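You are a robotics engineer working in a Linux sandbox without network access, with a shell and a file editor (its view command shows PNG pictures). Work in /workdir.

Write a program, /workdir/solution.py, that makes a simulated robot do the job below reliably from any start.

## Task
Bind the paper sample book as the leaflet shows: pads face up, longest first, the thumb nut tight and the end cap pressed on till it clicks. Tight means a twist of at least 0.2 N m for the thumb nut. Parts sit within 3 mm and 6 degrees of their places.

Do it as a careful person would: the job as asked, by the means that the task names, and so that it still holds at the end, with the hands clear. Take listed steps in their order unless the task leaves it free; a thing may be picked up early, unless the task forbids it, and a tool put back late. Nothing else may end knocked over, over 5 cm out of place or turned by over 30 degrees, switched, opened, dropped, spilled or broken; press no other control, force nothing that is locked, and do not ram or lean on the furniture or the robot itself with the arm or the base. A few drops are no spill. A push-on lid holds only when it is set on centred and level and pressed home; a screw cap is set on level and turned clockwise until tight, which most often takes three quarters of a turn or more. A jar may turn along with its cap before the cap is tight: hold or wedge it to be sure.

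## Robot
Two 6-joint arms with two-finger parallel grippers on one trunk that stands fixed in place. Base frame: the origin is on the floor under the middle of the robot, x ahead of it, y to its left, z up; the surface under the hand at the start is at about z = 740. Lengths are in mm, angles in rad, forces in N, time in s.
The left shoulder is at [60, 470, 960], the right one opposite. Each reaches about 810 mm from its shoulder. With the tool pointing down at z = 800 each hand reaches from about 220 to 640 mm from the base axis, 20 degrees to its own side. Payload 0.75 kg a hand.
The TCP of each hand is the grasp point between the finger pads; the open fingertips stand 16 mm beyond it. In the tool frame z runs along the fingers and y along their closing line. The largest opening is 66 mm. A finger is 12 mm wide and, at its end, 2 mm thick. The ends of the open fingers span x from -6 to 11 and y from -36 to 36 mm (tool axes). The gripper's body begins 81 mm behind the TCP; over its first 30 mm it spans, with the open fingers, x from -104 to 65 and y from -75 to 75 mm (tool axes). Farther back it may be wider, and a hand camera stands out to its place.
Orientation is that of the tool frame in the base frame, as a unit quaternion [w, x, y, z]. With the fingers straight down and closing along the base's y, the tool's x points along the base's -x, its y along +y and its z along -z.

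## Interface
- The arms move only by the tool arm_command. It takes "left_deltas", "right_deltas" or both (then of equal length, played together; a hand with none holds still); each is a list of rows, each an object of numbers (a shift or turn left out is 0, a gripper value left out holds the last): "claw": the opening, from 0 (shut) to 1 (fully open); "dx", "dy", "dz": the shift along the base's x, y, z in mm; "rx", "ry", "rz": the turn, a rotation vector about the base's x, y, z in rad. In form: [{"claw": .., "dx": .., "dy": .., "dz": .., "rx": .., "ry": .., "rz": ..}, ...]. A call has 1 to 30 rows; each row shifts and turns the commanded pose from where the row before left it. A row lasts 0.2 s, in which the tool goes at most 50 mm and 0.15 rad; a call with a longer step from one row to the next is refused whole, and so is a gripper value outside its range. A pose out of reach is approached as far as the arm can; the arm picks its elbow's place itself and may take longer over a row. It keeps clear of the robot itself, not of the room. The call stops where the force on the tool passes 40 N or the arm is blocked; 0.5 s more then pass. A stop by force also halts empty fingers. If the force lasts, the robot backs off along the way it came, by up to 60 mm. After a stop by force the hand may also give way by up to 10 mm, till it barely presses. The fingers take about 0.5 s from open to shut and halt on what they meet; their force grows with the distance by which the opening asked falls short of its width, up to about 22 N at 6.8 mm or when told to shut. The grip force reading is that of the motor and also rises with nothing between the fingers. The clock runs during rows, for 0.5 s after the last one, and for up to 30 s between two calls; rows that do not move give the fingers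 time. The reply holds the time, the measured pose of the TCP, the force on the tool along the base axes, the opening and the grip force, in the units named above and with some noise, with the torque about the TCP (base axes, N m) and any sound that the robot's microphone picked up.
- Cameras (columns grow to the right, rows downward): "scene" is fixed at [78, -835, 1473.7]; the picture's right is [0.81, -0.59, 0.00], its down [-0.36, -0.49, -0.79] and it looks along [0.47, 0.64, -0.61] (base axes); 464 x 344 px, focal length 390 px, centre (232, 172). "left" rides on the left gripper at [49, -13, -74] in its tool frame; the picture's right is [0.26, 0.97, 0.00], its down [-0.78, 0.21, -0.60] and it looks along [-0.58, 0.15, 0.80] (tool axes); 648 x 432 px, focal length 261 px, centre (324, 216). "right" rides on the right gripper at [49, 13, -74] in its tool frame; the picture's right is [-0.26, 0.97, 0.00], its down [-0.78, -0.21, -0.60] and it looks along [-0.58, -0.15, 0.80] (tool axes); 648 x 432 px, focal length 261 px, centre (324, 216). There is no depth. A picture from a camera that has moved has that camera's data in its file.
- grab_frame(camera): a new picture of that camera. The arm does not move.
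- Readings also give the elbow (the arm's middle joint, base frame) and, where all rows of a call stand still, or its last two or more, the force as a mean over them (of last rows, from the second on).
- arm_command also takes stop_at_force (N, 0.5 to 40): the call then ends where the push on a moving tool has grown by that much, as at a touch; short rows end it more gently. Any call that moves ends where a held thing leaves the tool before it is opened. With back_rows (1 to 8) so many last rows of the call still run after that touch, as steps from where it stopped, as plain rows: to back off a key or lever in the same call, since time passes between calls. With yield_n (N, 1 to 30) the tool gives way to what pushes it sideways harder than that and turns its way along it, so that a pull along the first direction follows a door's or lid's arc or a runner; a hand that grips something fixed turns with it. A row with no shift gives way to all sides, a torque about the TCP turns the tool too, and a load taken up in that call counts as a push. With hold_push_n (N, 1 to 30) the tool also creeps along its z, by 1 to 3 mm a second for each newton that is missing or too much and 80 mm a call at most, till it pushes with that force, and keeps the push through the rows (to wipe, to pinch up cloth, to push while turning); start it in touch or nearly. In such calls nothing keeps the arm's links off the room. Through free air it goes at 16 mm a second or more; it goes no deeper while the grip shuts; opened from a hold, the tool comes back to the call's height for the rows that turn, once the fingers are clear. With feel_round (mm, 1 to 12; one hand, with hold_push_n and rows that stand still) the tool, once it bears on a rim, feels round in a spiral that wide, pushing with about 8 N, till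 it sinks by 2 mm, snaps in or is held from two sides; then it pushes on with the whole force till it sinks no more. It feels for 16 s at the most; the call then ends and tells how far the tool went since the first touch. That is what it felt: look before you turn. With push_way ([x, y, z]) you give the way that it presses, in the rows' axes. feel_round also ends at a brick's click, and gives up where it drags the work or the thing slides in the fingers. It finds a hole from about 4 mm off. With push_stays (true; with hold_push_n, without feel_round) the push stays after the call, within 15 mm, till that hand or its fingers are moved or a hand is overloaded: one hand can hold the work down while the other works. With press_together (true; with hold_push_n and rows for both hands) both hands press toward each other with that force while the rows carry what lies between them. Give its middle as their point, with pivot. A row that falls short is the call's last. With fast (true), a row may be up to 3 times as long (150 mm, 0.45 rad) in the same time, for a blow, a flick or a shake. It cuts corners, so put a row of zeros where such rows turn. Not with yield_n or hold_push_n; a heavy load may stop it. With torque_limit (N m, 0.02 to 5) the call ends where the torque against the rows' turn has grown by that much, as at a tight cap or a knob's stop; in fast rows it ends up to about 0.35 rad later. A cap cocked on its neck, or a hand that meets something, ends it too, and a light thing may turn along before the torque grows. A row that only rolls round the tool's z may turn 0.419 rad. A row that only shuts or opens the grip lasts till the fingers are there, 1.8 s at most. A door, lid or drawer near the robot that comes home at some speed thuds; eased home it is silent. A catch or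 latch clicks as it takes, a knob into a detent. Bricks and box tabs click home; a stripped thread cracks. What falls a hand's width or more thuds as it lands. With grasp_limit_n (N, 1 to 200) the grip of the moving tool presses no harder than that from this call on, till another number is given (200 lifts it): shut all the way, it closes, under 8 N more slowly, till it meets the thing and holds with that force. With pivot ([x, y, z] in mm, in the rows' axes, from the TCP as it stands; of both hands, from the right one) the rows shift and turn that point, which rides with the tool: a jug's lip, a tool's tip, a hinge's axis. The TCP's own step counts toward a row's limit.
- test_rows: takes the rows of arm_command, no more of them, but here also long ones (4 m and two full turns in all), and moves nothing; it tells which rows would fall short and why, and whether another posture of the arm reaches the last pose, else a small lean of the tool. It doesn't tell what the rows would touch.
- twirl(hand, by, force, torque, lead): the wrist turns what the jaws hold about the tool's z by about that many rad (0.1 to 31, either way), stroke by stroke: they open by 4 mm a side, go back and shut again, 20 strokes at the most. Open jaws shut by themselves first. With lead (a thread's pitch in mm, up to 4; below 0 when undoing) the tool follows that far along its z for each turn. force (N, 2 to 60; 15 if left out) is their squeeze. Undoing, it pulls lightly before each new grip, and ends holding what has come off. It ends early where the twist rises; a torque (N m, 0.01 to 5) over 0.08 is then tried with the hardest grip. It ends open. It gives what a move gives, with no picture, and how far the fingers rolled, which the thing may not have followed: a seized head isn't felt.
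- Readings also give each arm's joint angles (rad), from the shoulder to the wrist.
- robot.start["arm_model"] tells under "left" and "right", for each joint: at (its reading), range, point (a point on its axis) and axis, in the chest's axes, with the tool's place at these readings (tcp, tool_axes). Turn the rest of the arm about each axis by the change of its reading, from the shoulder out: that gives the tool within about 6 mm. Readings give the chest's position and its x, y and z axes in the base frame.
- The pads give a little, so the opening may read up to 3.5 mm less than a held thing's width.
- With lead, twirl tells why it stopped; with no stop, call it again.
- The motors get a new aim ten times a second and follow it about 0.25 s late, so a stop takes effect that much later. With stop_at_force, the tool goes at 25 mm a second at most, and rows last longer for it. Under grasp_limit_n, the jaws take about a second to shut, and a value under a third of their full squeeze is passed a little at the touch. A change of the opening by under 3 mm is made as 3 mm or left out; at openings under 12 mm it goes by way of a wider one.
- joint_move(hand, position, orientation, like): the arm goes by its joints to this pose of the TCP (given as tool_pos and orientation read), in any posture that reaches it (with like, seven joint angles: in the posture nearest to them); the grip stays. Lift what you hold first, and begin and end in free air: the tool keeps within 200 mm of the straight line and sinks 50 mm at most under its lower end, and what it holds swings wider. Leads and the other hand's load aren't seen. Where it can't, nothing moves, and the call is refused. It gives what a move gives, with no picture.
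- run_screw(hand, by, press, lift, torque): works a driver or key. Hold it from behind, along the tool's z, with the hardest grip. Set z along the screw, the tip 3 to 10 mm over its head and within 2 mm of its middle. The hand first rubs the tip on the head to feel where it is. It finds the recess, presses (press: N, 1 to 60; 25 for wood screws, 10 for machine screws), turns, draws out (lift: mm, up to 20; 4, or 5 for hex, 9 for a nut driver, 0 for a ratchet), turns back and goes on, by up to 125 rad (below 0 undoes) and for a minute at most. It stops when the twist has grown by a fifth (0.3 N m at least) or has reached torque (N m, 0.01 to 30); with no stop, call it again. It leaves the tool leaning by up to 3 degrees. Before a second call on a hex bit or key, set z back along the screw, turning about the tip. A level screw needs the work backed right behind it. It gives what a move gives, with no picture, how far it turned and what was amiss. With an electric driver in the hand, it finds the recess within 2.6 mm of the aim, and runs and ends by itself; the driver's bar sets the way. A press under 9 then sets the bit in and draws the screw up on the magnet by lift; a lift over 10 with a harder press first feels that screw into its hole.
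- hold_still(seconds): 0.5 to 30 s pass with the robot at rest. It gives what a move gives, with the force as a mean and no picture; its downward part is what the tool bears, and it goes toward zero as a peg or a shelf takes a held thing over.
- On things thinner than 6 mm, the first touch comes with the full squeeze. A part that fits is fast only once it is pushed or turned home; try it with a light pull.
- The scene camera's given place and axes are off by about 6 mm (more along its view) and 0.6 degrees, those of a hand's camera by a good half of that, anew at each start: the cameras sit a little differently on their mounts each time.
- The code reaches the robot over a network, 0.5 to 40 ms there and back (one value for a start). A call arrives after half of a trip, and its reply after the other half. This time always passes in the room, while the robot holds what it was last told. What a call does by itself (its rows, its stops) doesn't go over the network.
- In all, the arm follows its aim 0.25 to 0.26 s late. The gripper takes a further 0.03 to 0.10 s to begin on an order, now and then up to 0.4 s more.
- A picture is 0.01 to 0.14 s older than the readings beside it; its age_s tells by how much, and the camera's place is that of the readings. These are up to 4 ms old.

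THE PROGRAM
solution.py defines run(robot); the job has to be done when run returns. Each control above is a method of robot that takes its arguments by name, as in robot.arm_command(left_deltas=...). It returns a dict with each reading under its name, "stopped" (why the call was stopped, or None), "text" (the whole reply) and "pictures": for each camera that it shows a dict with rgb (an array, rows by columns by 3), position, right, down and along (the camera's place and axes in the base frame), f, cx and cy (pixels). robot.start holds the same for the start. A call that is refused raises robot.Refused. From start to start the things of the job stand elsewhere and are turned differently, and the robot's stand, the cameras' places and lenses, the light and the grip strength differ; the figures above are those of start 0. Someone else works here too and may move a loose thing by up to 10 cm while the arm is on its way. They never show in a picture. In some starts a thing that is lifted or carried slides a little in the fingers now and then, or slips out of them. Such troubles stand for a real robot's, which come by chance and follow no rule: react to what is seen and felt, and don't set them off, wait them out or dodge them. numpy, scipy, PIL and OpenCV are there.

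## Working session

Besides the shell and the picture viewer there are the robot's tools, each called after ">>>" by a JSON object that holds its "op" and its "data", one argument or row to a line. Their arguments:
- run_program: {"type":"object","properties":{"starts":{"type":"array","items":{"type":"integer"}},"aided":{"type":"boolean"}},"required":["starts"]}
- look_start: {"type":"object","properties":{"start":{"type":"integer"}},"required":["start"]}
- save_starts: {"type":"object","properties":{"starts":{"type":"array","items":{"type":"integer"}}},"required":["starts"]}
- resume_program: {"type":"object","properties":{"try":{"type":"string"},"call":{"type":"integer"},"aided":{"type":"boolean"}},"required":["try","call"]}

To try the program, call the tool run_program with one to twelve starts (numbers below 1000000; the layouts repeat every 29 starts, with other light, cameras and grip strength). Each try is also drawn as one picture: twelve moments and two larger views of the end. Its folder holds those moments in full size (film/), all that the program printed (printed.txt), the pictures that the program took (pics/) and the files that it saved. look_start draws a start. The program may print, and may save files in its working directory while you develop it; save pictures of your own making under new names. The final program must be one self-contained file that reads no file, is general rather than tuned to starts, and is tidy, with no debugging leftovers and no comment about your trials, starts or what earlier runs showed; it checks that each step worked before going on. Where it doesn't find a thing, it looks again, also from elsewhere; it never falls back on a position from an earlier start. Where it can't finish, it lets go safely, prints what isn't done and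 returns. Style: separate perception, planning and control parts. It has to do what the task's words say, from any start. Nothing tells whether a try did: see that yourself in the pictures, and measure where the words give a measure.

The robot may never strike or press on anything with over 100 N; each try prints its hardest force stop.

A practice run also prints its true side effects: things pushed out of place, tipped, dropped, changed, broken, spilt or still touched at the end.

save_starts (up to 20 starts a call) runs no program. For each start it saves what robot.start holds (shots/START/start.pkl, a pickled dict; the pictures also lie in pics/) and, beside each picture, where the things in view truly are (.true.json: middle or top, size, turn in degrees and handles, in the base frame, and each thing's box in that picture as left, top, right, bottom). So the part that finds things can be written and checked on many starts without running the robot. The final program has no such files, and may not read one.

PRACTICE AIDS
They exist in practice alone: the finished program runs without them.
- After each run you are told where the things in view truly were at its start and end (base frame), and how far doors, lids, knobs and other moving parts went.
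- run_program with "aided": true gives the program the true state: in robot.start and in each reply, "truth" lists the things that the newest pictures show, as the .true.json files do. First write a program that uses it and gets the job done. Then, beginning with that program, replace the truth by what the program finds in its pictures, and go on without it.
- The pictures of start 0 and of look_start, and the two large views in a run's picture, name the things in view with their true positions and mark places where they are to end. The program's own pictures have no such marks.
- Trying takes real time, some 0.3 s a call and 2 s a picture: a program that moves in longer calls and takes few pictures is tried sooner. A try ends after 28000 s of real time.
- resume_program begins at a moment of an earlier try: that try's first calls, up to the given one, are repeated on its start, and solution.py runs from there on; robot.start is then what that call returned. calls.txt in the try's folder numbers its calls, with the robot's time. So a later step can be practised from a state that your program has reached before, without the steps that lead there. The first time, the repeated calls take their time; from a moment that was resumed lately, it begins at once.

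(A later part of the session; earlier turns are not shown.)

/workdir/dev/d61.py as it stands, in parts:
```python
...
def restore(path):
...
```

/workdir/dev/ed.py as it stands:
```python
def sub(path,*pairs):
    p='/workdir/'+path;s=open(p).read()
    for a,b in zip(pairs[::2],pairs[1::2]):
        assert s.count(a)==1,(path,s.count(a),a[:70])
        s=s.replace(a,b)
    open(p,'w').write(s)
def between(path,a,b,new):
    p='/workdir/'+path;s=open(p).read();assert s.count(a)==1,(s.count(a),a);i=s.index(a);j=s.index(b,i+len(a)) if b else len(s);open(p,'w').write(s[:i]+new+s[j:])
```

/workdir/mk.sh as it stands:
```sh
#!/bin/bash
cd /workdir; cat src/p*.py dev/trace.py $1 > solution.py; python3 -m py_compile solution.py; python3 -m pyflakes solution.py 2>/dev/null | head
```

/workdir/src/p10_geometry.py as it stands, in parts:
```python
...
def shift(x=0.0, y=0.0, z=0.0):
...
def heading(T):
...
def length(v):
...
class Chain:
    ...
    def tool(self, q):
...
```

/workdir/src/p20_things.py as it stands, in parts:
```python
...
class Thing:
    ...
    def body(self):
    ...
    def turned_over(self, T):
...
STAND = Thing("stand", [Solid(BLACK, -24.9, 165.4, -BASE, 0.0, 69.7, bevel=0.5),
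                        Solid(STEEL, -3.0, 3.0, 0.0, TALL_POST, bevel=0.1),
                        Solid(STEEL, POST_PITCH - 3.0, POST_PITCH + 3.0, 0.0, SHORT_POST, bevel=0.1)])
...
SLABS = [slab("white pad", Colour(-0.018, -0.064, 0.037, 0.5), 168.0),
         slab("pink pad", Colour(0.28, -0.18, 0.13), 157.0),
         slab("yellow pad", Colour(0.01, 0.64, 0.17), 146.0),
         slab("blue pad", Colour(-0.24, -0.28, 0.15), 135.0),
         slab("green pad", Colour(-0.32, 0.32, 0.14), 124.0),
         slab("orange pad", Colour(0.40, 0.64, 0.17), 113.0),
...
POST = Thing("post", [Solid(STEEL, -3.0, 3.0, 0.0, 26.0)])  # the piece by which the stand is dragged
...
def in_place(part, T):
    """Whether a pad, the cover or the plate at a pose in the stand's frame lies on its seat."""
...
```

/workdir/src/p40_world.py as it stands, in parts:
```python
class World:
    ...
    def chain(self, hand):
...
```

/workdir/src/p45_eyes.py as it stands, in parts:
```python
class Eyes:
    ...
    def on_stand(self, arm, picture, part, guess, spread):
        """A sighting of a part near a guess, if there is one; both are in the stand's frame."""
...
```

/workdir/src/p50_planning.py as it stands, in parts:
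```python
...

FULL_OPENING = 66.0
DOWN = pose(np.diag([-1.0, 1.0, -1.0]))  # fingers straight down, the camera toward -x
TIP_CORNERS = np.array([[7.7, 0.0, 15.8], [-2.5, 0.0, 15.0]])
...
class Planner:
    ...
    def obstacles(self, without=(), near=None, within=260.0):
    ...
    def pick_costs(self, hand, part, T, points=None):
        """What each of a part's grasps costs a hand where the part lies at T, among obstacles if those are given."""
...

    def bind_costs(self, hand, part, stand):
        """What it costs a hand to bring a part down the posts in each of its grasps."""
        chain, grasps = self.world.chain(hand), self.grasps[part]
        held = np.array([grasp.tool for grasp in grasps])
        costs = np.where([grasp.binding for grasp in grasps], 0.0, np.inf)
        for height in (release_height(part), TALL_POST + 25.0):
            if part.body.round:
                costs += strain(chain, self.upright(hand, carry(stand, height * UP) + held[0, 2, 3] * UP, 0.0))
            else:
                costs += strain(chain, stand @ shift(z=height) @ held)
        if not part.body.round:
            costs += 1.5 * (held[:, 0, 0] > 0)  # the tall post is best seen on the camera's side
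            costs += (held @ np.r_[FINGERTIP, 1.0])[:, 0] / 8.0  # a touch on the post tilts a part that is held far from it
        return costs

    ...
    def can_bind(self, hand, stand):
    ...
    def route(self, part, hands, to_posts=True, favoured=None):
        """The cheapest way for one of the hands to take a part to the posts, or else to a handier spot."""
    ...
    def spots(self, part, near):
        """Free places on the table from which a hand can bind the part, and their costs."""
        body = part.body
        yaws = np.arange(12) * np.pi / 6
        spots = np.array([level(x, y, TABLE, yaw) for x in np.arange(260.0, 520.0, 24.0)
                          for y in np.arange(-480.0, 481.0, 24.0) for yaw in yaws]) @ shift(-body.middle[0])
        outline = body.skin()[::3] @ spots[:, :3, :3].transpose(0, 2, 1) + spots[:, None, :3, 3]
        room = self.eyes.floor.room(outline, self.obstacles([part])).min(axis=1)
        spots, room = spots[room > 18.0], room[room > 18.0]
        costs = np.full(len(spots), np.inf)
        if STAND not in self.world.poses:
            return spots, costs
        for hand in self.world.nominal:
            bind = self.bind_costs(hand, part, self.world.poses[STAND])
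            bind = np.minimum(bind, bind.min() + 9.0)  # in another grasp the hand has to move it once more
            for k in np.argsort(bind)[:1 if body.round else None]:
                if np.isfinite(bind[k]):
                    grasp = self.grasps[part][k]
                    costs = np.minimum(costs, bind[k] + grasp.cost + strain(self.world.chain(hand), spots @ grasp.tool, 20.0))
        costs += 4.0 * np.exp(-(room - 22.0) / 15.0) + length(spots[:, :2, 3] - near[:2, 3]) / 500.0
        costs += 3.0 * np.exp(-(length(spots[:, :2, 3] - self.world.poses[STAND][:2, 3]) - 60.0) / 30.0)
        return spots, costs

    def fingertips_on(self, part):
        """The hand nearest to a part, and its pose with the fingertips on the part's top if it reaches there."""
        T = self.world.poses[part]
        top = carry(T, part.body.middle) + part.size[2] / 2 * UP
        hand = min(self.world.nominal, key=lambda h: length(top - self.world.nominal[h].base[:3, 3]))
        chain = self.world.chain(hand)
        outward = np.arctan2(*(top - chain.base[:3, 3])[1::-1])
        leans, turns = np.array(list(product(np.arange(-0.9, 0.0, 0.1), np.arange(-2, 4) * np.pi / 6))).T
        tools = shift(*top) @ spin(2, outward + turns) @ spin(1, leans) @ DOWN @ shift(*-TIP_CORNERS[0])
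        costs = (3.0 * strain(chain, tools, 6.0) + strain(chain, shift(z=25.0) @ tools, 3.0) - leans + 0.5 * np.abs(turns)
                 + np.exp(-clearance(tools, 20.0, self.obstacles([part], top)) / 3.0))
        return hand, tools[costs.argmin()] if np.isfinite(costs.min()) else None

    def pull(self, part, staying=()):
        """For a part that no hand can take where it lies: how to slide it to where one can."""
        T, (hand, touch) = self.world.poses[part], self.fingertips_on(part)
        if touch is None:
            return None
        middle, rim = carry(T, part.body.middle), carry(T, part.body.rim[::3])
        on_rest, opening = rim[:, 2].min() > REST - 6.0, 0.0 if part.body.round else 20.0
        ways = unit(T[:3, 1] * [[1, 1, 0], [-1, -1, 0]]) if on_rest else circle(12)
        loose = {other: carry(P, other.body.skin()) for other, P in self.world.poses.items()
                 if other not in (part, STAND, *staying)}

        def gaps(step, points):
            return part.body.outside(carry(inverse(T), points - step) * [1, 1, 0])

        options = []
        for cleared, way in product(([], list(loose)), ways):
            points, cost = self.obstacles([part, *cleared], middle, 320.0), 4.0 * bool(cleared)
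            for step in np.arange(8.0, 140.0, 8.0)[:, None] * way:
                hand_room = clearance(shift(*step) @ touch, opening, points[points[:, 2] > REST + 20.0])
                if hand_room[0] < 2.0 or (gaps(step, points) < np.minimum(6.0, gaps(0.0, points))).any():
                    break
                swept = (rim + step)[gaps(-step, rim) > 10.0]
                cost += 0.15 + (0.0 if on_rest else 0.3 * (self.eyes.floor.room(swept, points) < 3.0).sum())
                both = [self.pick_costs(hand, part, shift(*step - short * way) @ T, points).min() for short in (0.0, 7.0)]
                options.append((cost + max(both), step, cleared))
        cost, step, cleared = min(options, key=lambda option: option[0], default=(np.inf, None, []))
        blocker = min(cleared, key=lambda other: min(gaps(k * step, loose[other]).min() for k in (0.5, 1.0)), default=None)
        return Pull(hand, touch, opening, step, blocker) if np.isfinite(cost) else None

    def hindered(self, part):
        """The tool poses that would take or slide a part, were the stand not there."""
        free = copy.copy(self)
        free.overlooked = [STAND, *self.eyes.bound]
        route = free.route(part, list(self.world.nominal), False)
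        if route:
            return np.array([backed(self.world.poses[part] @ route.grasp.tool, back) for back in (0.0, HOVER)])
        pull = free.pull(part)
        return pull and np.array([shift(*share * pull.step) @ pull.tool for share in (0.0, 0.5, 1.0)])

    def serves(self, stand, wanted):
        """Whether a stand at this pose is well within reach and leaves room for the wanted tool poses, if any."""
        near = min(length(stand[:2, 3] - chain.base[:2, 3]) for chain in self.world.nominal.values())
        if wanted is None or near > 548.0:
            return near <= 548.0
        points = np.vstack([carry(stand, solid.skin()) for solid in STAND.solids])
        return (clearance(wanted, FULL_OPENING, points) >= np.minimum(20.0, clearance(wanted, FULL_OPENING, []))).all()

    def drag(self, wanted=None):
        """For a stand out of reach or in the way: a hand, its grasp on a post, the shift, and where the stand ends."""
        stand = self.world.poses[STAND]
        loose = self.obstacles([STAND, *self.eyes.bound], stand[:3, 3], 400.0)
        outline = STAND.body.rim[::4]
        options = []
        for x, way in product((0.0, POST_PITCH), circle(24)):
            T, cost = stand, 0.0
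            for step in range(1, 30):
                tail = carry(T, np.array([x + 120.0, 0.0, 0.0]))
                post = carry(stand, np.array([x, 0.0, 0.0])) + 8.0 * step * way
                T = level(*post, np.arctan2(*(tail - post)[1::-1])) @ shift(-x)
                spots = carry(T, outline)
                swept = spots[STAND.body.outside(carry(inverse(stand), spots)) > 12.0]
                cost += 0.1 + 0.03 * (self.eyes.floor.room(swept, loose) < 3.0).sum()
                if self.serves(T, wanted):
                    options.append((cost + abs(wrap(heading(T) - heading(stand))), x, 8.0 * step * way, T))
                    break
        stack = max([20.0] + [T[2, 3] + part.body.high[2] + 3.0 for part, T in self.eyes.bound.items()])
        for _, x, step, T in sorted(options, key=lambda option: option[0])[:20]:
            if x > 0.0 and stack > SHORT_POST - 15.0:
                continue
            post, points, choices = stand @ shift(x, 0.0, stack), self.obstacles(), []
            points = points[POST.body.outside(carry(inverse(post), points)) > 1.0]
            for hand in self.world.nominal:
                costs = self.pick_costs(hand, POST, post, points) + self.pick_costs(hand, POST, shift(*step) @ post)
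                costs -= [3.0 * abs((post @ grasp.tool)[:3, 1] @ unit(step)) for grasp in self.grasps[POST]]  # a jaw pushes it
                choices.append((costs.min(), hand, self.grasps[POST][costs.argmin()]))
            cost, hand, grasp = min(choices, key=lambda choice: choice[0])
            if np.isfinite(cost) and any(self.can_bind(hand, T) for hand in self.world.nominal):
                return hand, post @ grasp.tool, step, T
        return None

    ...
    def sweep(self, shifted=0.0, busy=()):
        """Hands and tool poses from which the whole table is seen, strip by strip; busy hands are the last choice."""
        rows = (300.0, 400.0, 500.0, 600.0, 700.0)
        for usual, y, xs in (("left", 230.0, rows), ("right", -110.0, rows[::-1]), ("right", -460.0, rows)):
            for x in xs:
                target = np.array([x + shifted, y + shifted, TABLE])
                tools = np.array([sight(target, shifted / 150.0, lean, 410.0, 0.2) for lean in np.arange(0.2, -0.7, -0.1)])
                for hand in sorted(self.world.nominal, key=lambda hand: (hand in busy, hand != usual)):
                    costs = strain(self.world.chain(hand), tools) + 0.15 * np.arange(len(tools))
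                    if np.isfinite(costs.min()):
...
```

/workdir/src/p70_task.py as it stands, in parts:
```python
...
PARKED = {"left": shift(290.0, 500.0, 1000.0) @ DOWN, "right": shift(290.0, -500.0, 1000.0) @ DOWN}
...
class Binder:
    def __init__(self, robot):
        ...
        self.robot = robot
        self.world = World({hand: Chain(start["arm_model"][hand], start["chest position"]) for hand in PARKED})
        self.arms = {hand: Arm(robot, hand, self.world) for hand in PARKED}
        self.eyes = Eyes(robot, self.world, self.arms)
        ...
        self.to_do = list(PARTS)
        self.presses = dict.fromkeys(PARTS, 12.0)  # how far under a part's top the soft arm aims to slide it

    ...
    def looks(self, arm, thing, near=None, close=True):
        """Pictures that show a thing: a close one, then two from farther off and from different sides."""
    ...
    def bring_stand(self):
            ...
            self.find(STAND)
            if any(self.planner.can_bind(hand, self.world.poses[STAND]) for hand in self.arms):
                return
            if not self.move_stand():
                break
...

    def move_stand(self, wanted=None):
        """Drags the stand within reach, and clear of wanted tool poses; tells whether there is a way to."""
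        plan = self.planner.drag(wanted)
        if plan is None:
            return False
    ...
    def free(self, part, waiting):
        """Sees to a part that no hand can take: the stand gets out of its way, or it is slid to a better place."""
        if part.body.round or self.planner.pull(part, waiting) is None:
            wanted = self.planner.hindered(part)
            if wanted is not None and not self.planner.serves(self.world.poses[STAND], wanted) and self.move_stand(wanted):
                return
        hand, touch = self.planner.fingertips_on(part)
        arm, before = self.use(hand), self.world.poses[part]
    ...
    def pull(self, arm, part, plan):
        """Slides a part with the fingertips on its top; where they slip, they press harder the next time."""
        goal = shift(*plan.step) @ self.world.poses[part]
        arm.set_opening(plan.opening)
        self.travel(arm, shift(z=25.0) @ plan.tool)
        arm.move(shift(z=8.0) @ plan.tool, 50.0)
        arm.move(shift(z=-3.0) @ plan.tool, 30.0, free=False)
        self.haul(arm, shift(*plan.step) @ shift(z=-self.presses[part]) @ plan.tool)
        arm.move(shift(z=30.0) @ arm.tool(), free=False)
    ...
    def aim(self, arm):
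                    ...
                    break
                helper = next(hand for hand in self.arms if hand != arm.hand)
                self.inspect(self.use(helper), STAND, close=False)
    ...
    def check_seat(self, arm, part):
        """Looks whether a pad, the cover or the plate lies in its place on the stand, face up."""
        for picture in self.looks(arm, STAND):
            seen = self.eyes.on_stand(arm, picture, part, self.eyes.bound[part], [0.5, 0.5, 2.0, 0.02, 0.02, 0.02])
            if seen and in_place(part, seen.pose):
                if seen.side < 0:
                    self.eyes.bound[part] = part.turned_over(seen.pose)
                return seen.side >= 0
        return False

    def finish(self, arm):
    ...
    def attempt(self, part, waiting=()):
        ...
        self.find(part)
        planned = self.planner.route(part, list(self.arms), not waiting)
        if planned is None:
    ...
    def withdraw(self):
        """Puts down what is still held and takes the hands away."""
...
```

```bash
cd /workdir/dev; cp -r ../src ../old/src_040; cat > e1.py <<'EOF'
from ed import *
P='src/p50_planning.py';T='src/p70_task.py'
sub(P,'''FULL_OPENING = 66.0
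''','''HANDS = ("left", "right")
FULL_OPENING = 66.0
''',
'''    def bind_costs(self, hand, part, stand):''','''    def takers(self, part):
        """The hands that can take a part up where it lies."""
        T = self.world.poses[part]
        return [hand for hand in HANDS if np.isfinite(self.pick_costs(hand, part, T, self.obstacles([part], T[:3, 3]))).any()]

    def bind_costs(self, hand, part, stand):''',
'''        """For a part that no hand can take where it lies: how to slide it to where one can."""''',
'''        """For a part that no hand can take, or none in a useful grasp: how to slide it to a better place."""''',
'''        options = []
        for cleared, way in''','''        options, least = [], 30.0 * bool(self.takers(part))
        for cleared, way in''',
'''                options.append((cost + max(both), step, cleared))''',
'''                options.append((cost + max(both) + max(0.0, least - length(step)), step, cleared))''',
'''    def serves(self, stand, wanted):
        """Whether a stand at this pose is well within reach and leaves room for the wanted tool poses, if any."""
        near = min(length(stand[:2, 3] - chain.base[:2, 3]) for chain in self.world.nominal.values())''',
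'''    def serves(self, stand, wanted, hands=HANDS):
        """Whether a stand at this pose is well within reach of one of the hands, and clear of any wanted tool poses."""
        near = min(length(stand[:2, 3] - self.world.nominal[hand].base[:2, 3]) for hand in hands)''',
'''    def drag(self, wanted=None):''','''    def drag(self, wanted, hands):''',
'''                if self.serves(T, wanted):''','''                if self.serves(T, wanted, hands):''',
'''            if np.isfinite(cost) and any(self.can_bind(hand, T) for hand in self.world.nominal):''',
'''            if np.isfinite(cost) and any(self.can_bind(binder, T) for binder in hands):''',
'''        for hand in self.world.nominal:
            bind =''','''        for hand in HANDS:
            bind =''',
'''        hand = min(self.world.nominal, key=''','''        hand = min(HANDS, key=''',
'''free.route(part, list(self.world.nominal), False)''','''free.route(part, HANDS, False)''',
'''            for hand in self.world.nominal:
                costs = self.pick_costs(hand, POST''','''            for hand in HANDS:
                costs = self.pick_costs(hand, POST''',
'''sorted(self.world.nominal, key=''','''sorted(HANDS, key=''')
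sub(T,'''for hand in PARKED})''','''for hand in HANDS})''','''self.world) for hand in PARKED}''','''self.world) for hand in HANDS}''',
'''    def move_stand(self, wanted=None):
        """Drags the stand within reach, and clear of wanted tool poses; tells whether there is a way to."""
        plan = self.planner.drag(wanted)''','''    def move_stand(self, wanted=None, hands=HANDS):
        """Drags the stand within reach of one of the hands, and clear of wanted tool poses; tells whether there is a way to."""
        plan = self.planner.drag(wanted, hands)''',
'''            plan = self.planner.drag(wanted)
''','''            plan = self.planner.drag(wanted, hands)
''',
'''        """Sees to a part that no hand can take: the stand gets out of its way, or it is slid to a better place."""
        if part.body.round or self.planner.pull(part, waiting) is None:
            wanted = self.planner.hindered(part)
            if wanted is not None and not self.planner.serves(self.world.poses[STAND], wanted) and self.move_stand(wanted):
                return
''','''        """Sees to a part that has no route: the stand comes to it or gets out of its way, or it is slid to a better place."""
        stand, takers = self.world.poses[STAND], self.planner.takers(part)
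        if takers and not waiting and not self.planner.serves(stand, None, takers) and self.move_stand(None, takers):
            return
        if part.body.round or self.planner.pull(part, waiting) is None:
            wanted = self.planner.hindered(part)
            if wanted is not None and not self.planner.serves(stand, wanted) and self.move_stand(wanted):
                return
''',
'''        goal = shift(*plan.step) @ self.world.poses[part]
''','''        goal = shift(*plan.step) @ self.world.poses[part]
        softness = np.clip(length(plan.tool[:2, 3] - arm.chain.base[:2, 3]) / 600.0, 0.6, 1.0) ** 2
''',
'''shift(z=-self.presses[part]) @ plan.tool)''','''shift(z=-softness * self.presses[part]) @ plan.tool)''',
'''# how far under a part's top the soft arm aims to slide it''','''# how far under a part's top an outstretched arm aims to slide it''',
'''        for picture in self.looks(arm, STAND):
            seen = self.eyes.on_stand(arm, picture, part, self.eyes.bound[part], [0.5, 0.5, 2.0, 0.02, 0.02, 0.02])
            if seen and in_place(part, seen.pose):
                if seen.side < 0:
                    self.eyes.bound[part] = part.turned_over(seen.pose)
                return seen.side >= 0
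        return False
''','''        seated = False
        for picture in self.looks(arm, STAND):
            seen = self.eyes.on_stand(arm, picture, part, self.eyes.bound[part], [0.5, 0.5, 2.0, 0.02, 0.02, 0.02])
            if seen and in_place(part, seen.pose):
                seated = seen.side >= 0
                if not seated:
                    self.eyes.bound[part] = part.turned_over(seen.pose)
                if seen.side or not part.emblem:
                    break
        return seated
''',
'''for hand in self.arms):
                return''','''for hand in HANDS):
                return''',
'''next(hand for hand in self.arms if''','''next(hand for hand in HANDS if''',
'''self.planner.route(part, list(self.arms), not waiting)''','''self.planner.route(part, HANDS, not waiting)''')
EOF
python3 e1.py; cat > d61b.py <<'EOF'
from d61 import *
for p,part in(('040_start61/cp_white',SLABS[0]),('040_start63/cp_white',SLABS[0]),('040_start63/cp_cover',SLABS[9])):
    B=restore(f'/workdir/runs/{p}.pkl');P=B.planner;W=B.world;t=time.time()
    tk=P.takers(part);print(p,tk,W.poses[STAND][:2,3],tk and P.serves(W.poses[STAND],None,tk))
    d=P.drag(None,tk);print(d and (d[0],d[2],d[3][:2,3],np.degrees(heading(d[3]))),time.time()-t)
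    q=P.pull(part);print(q and (q.hand,q.step,q.blocker))
EOF
python3 d61b.py; ls x_*.py; grep -n "restore" x_*.py | head -5; grep -n "checkpoint" ../runs/040_start61/notes.txt ../runs/040_start63/notes.txt | head -20; sed -n 295,302p ../runs/040_start61/calls.txt | cut -c1-150
```

```text
040_start61/cp_white ['left'] [445.71 -68.88] False
('right', array([-67.88,  67.88,   0.  ]), array([368.35,  17.18]), np.float64(-131.0008327013908)) 0.7478845119476318
('left', array([-27.71,  16.  ,   0.  ]), None)
040_start63/cp_white ['left'] [352.36 -77.86] False
('right', array([-16.56,  61.82,   0.  ]), array([335.11,  -1.89]), np.float64(-11.883321318551841)) 0.677119255065918
('left', array([-31.99,   0.65,   0.  ]), None)
040_start63/cp_cover ['left', 'right'] [353.42 -77.45] True
('right', array([-7.73, -2.07,  0.  ]), array([345.69, -79.52]), np.float64(17.17148020010147)) 0.17993474006652832
('left', array([ 0., 32.,  0.]), None)
x_flip.py
x_flip2.py
x_tumble.py
../runs/040_start61/notes.txt:390: 383.8 #298 checkpoint white
../runs/040_start63/notes.txt:220: 193.5 #151 checkpoint white
../runs/040_start63/notes.txt:439: 376.0 #301 checkpoint pink
../runs/040_start63/notes.txt:523: 430.2 #352 checkpoint yellow
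../runs/040_start63/notes.txt:666: 563.2 #456 checkpoint blue
../runs/040_start63/notes.txt:777: 655.2 #535 checkpoint green
../runs/040_start63/notes.txt:839: 695.1 #572 checkpoint orange
../runs/040_start63/notes.txt:1000: 821.5 #681 checkpoint purple
../runs/040_start63/notes.txt:1080: 882.8 #731 checkpoint cream
../runs/040_start63/notes.txt:1137: 918.0 #765 checkpoint red
../runs/040_start63/notes.txt:1242: 999.5 #833 checkpoint cover
../runs/040_start63/notes.txt:1459:1290.8 #982 checkpoint clamp
../runs/040_start63/notes.txt:1534:1347.8 #1034checkpoint thumb
../runs/040_start63/notes.txt:1691:1577.4 #1171checkpoint end
295 383.8 s hold_still
296 383.9 s grab_frame
297 388.4 s joint_move
298 390.1 s joint_move
299 391.2 s arm_command
300 391.2 s grab_frame
301 394.8 s arm_command
302 395.6 s joint_move
```

```bash
cd /workdir; cat > dev/x_res.py <<'EOF'

def _run(robot):
    B=restore(_CP);n=0
    try:
        while B.to_do and n<_N:
            B.bind(B.to_do[0]);del B.to_do[0];n+=1
    except Stuck as e: print('stuck',e)
    B.withdraw()
EOF
(cat dev/x_res.py; echo "_CP='/workdir/runs/040_start61/cp_white.pkl';_N=13") > /tmp/x.py; ./mk.sh /tmp/x.py; grep -c REFUSED runs/040_start61/notes.txt; grep REFUSED runs/04*/notes.txt runs/039*/notes.txt | head; head -3 runs/040_start61/calls.txt
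```

```text
2
runs/040_start58/notes.txt:  77.9 #66  REFUSED joint_move it found no way there; nothing moved
runs/040_start58/notes.txt: 114.7 #93  REFUSED joint_move it found no way there; nothing moved
runs/040_start58/notes.txt: 150.3 #120 REFUSED joint_move it found no way there; nothing moved
runs/040_start58/notes.txt: 190.5 #147   REFUSED joint_move it found no way there; nothing moved
runs/040_start58/notes.txt: 357.8 #284   REFUSED joint_move it found no way there; nothing moved
runs/040_start58/notes.txt: 847.2 #681   REFUSED joint_move it found no way there; nothing moved
runs/040_start59/notes.txt: 108.3 #89  REFUSED joint_move it found no way there; nothing moved
runs/040_start59/notes.txt: 140.7 #114 REFUSED joint_move it found no way there; nothing moved
runs/040_start59/notes.txt: 259.6 #210   REFUSED joint_move it found no way there; nothing moved
runs/040_start59/notes.txt: 303.4 #247   REFUSED joint_move it found no way there; nothing moved
1 2.2 s joint_move
2 3.4 s joint_move
3 4.4 s hold_still
```

>>> {"op": "resume_program", "data": {
  "try": "040_start61",
  "call": 296,
  "aided": true
}}

```text
start 61: the program ran to its end; ended at 1271 s after 663 calls; force stops 0; side effects: none; picture: runs/041_start61/film.png
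truly, at the start (base frame, mm): sample book stand middle [565.0, -16.0, 797.0], turned -178.0 degrees; white sample pad middle [471.0, 169.0, 755.0], turned -69.0 degrees; pink sample pad middle [657.0, -236.0, 755.0], turned -107.0 degrees; yellow sample pad middle [492.0, -199.0, 755.0], turned -101.0 degrees; blue sample pad middle [552.0, 195.0, 755.0], turned -74.0 degrees; green sample pad middle [390.0, 142.0, 755.0], turned -69.0 degrees; orange sample pad middle [574.0, -217.0, 755.0], turned -107.0 degrees; purple sample pad middle [420.0, 453.0, 755.0], turned -117.0 degrees; cream sample pad middle [553.0, -411.0, 755.0], turned -85.0 degrees; red sample pad middle [569.0, 371.0, 755.0], turned -116.0 degrees; cover board middle [494.0, 412.0, 754.0], turned -116.0 degrees; clamp plate middle [334.0, -486.0, 743.0], turned 75.0 degrees; thumb nut middle [328.0, 5.0, 747.0], turned 41.0 degrees; end cap middle [576.0, 49.0, 748.0], turned -115.0 degrees; slat rest middle [471.0, 169.0, 746.0], turned -72.0 degrees; slat rest middle [574.0, -217.0, 746.0], turned -103.0 degrees
truly, at the end (base frame, mm): sample book stand middle [310.0, -91.0, 797.0], turned 179.0 degrees; white sample pad middle [310.0, -91.0, 757.0], turned 179.0 degrees; pink sample pad middle [315.0, -91.0, 764.0], turned 178.0 degrees; yellow sample pad middle [321.0, -92.0, 771.0], turned 178.0 degrees; blue sample pad middle [327.0, -91.0, 778.0], turned 178.0 degrees; green sample pad middle [332.0, -91.0, 785.0], turned 178.0 degrees; orange sample pad middle [338.0, -91.0, 792.0], turned 179.0 degrees; purple sample pad middle [343.0, -91.0, 799.0], turned 178.0 degrees; cream sample pad middle [349.0, -92.0, 806.0], turned 178.0 degrees; end cap middle [380.0, -93.0, 853.0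], turned 163.0 degrees; slat rest middle [494.0, 412.0, 746.0], turned -119.0 degrees; slat rest middle [637.0, -401.0, 746.0], turned -83.0 degrees
cpu 53
```

```bash
cd /workdir/dev; python3 sm.py 041 | cut -c1-1800; grep -E "> (free|drag|move_stand|pull|bind)|< drag|T stand" ../runs/041_start61/notes.txt | cut -c1-200
```

```text
041_start61 1269.4 OK cpu 53
     whi#3:drag_stand; whi#13:T stand[ 372.  -71.  797. -174.    0.]->[ 323.  -27.  797. -151.    0.]; whi#13:T thumb[328.   5. 747.  41.   0.]->[315.  22. 747.  52.   0.]; whi#14:T stand[ 323.  -27.  797. -151.    0.]->[ 315.  -22.  797. -146.    0.]; whi#14:T thumb[315.  22. 747.  52.   0.]->[307.  29. 747.  56.   0.]; blu#177:joint_move stopped (left hand): the held thing left the tool; the commanded pose is now ; blu#177:recover; ora#260:miss95; ora#260:feel_round; pur#292:miss95; pur#292:feel_round; thu#459:drag_stand; thu#468:T stand[ 315.  -22.  797. -146.    0.]->[ 311.  -86.  797. -178.    0.]; thu#502:miss95; thu#502:feel_round; thu#504:slid4mm0deg
   0.0 #0   > bind white
   0.0 #0    > free white []
   0.0 #0     > move_stand None [left]
 389.3 #3      > drag_stand R (413.4,-71.9,793.4 y-173.8 s34.4) [-67.88  67.88   0.  ] (368.2,17.6,754.0 y-130.9 s0.0)
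 403.7 #13        T stand [ 372.  -71.  797. -174.    0.] -> [ 323.  -27.  797. -151.    0.]
 405.4 #14        T stand [ 323.  -27.  797. -151.    0.] -> [ 315.  -22.  797. -146.    0.]
 452.0 #52  > bind pink
 520.3 #108 > bind yellow
 588.2 #165 > bind blue
 642.0 #208 > bind green
 675.6 #237 > bind orange
 722.1 #269 > bind purple
 774.3 #302 > bind cream
 840.4 #358 > bind red
 876.8 #391 > bind cover
 911.2 #424 > bind clamp
 946.5 #454 > bind thumb
 946.5 #454  > free thumb []
 946.5 #454   > move_stand [[[ -0.14  -0.99  -0.03 332.06]
 956.2 #459    > drag_stand R (376.3,11.8,849.9 y-146.3 s11.5) [  -0. -104.    0.] (377.4,-91.5,753.9 y166.0 s0.0)
 971.0 #468       T stand [ 315.  -22.  797. -146.    0.] -> [ 311.  -86.  797. -178.    0.]
 972.4 #469       T stand [ 311.  -86.  797. -178.    0.] -> [ 309.  -88.  797. -179.    0.]
1096.3 #542    T stand [ 310.  -89.  797. -180.    0.] -> [310. -90. 797. 180.   0.]
1204.9 #608 > bind end
```

```bash
cd /workdir; ./mk.sh; cp -r src old/src_042
```

```text
(no output)
```

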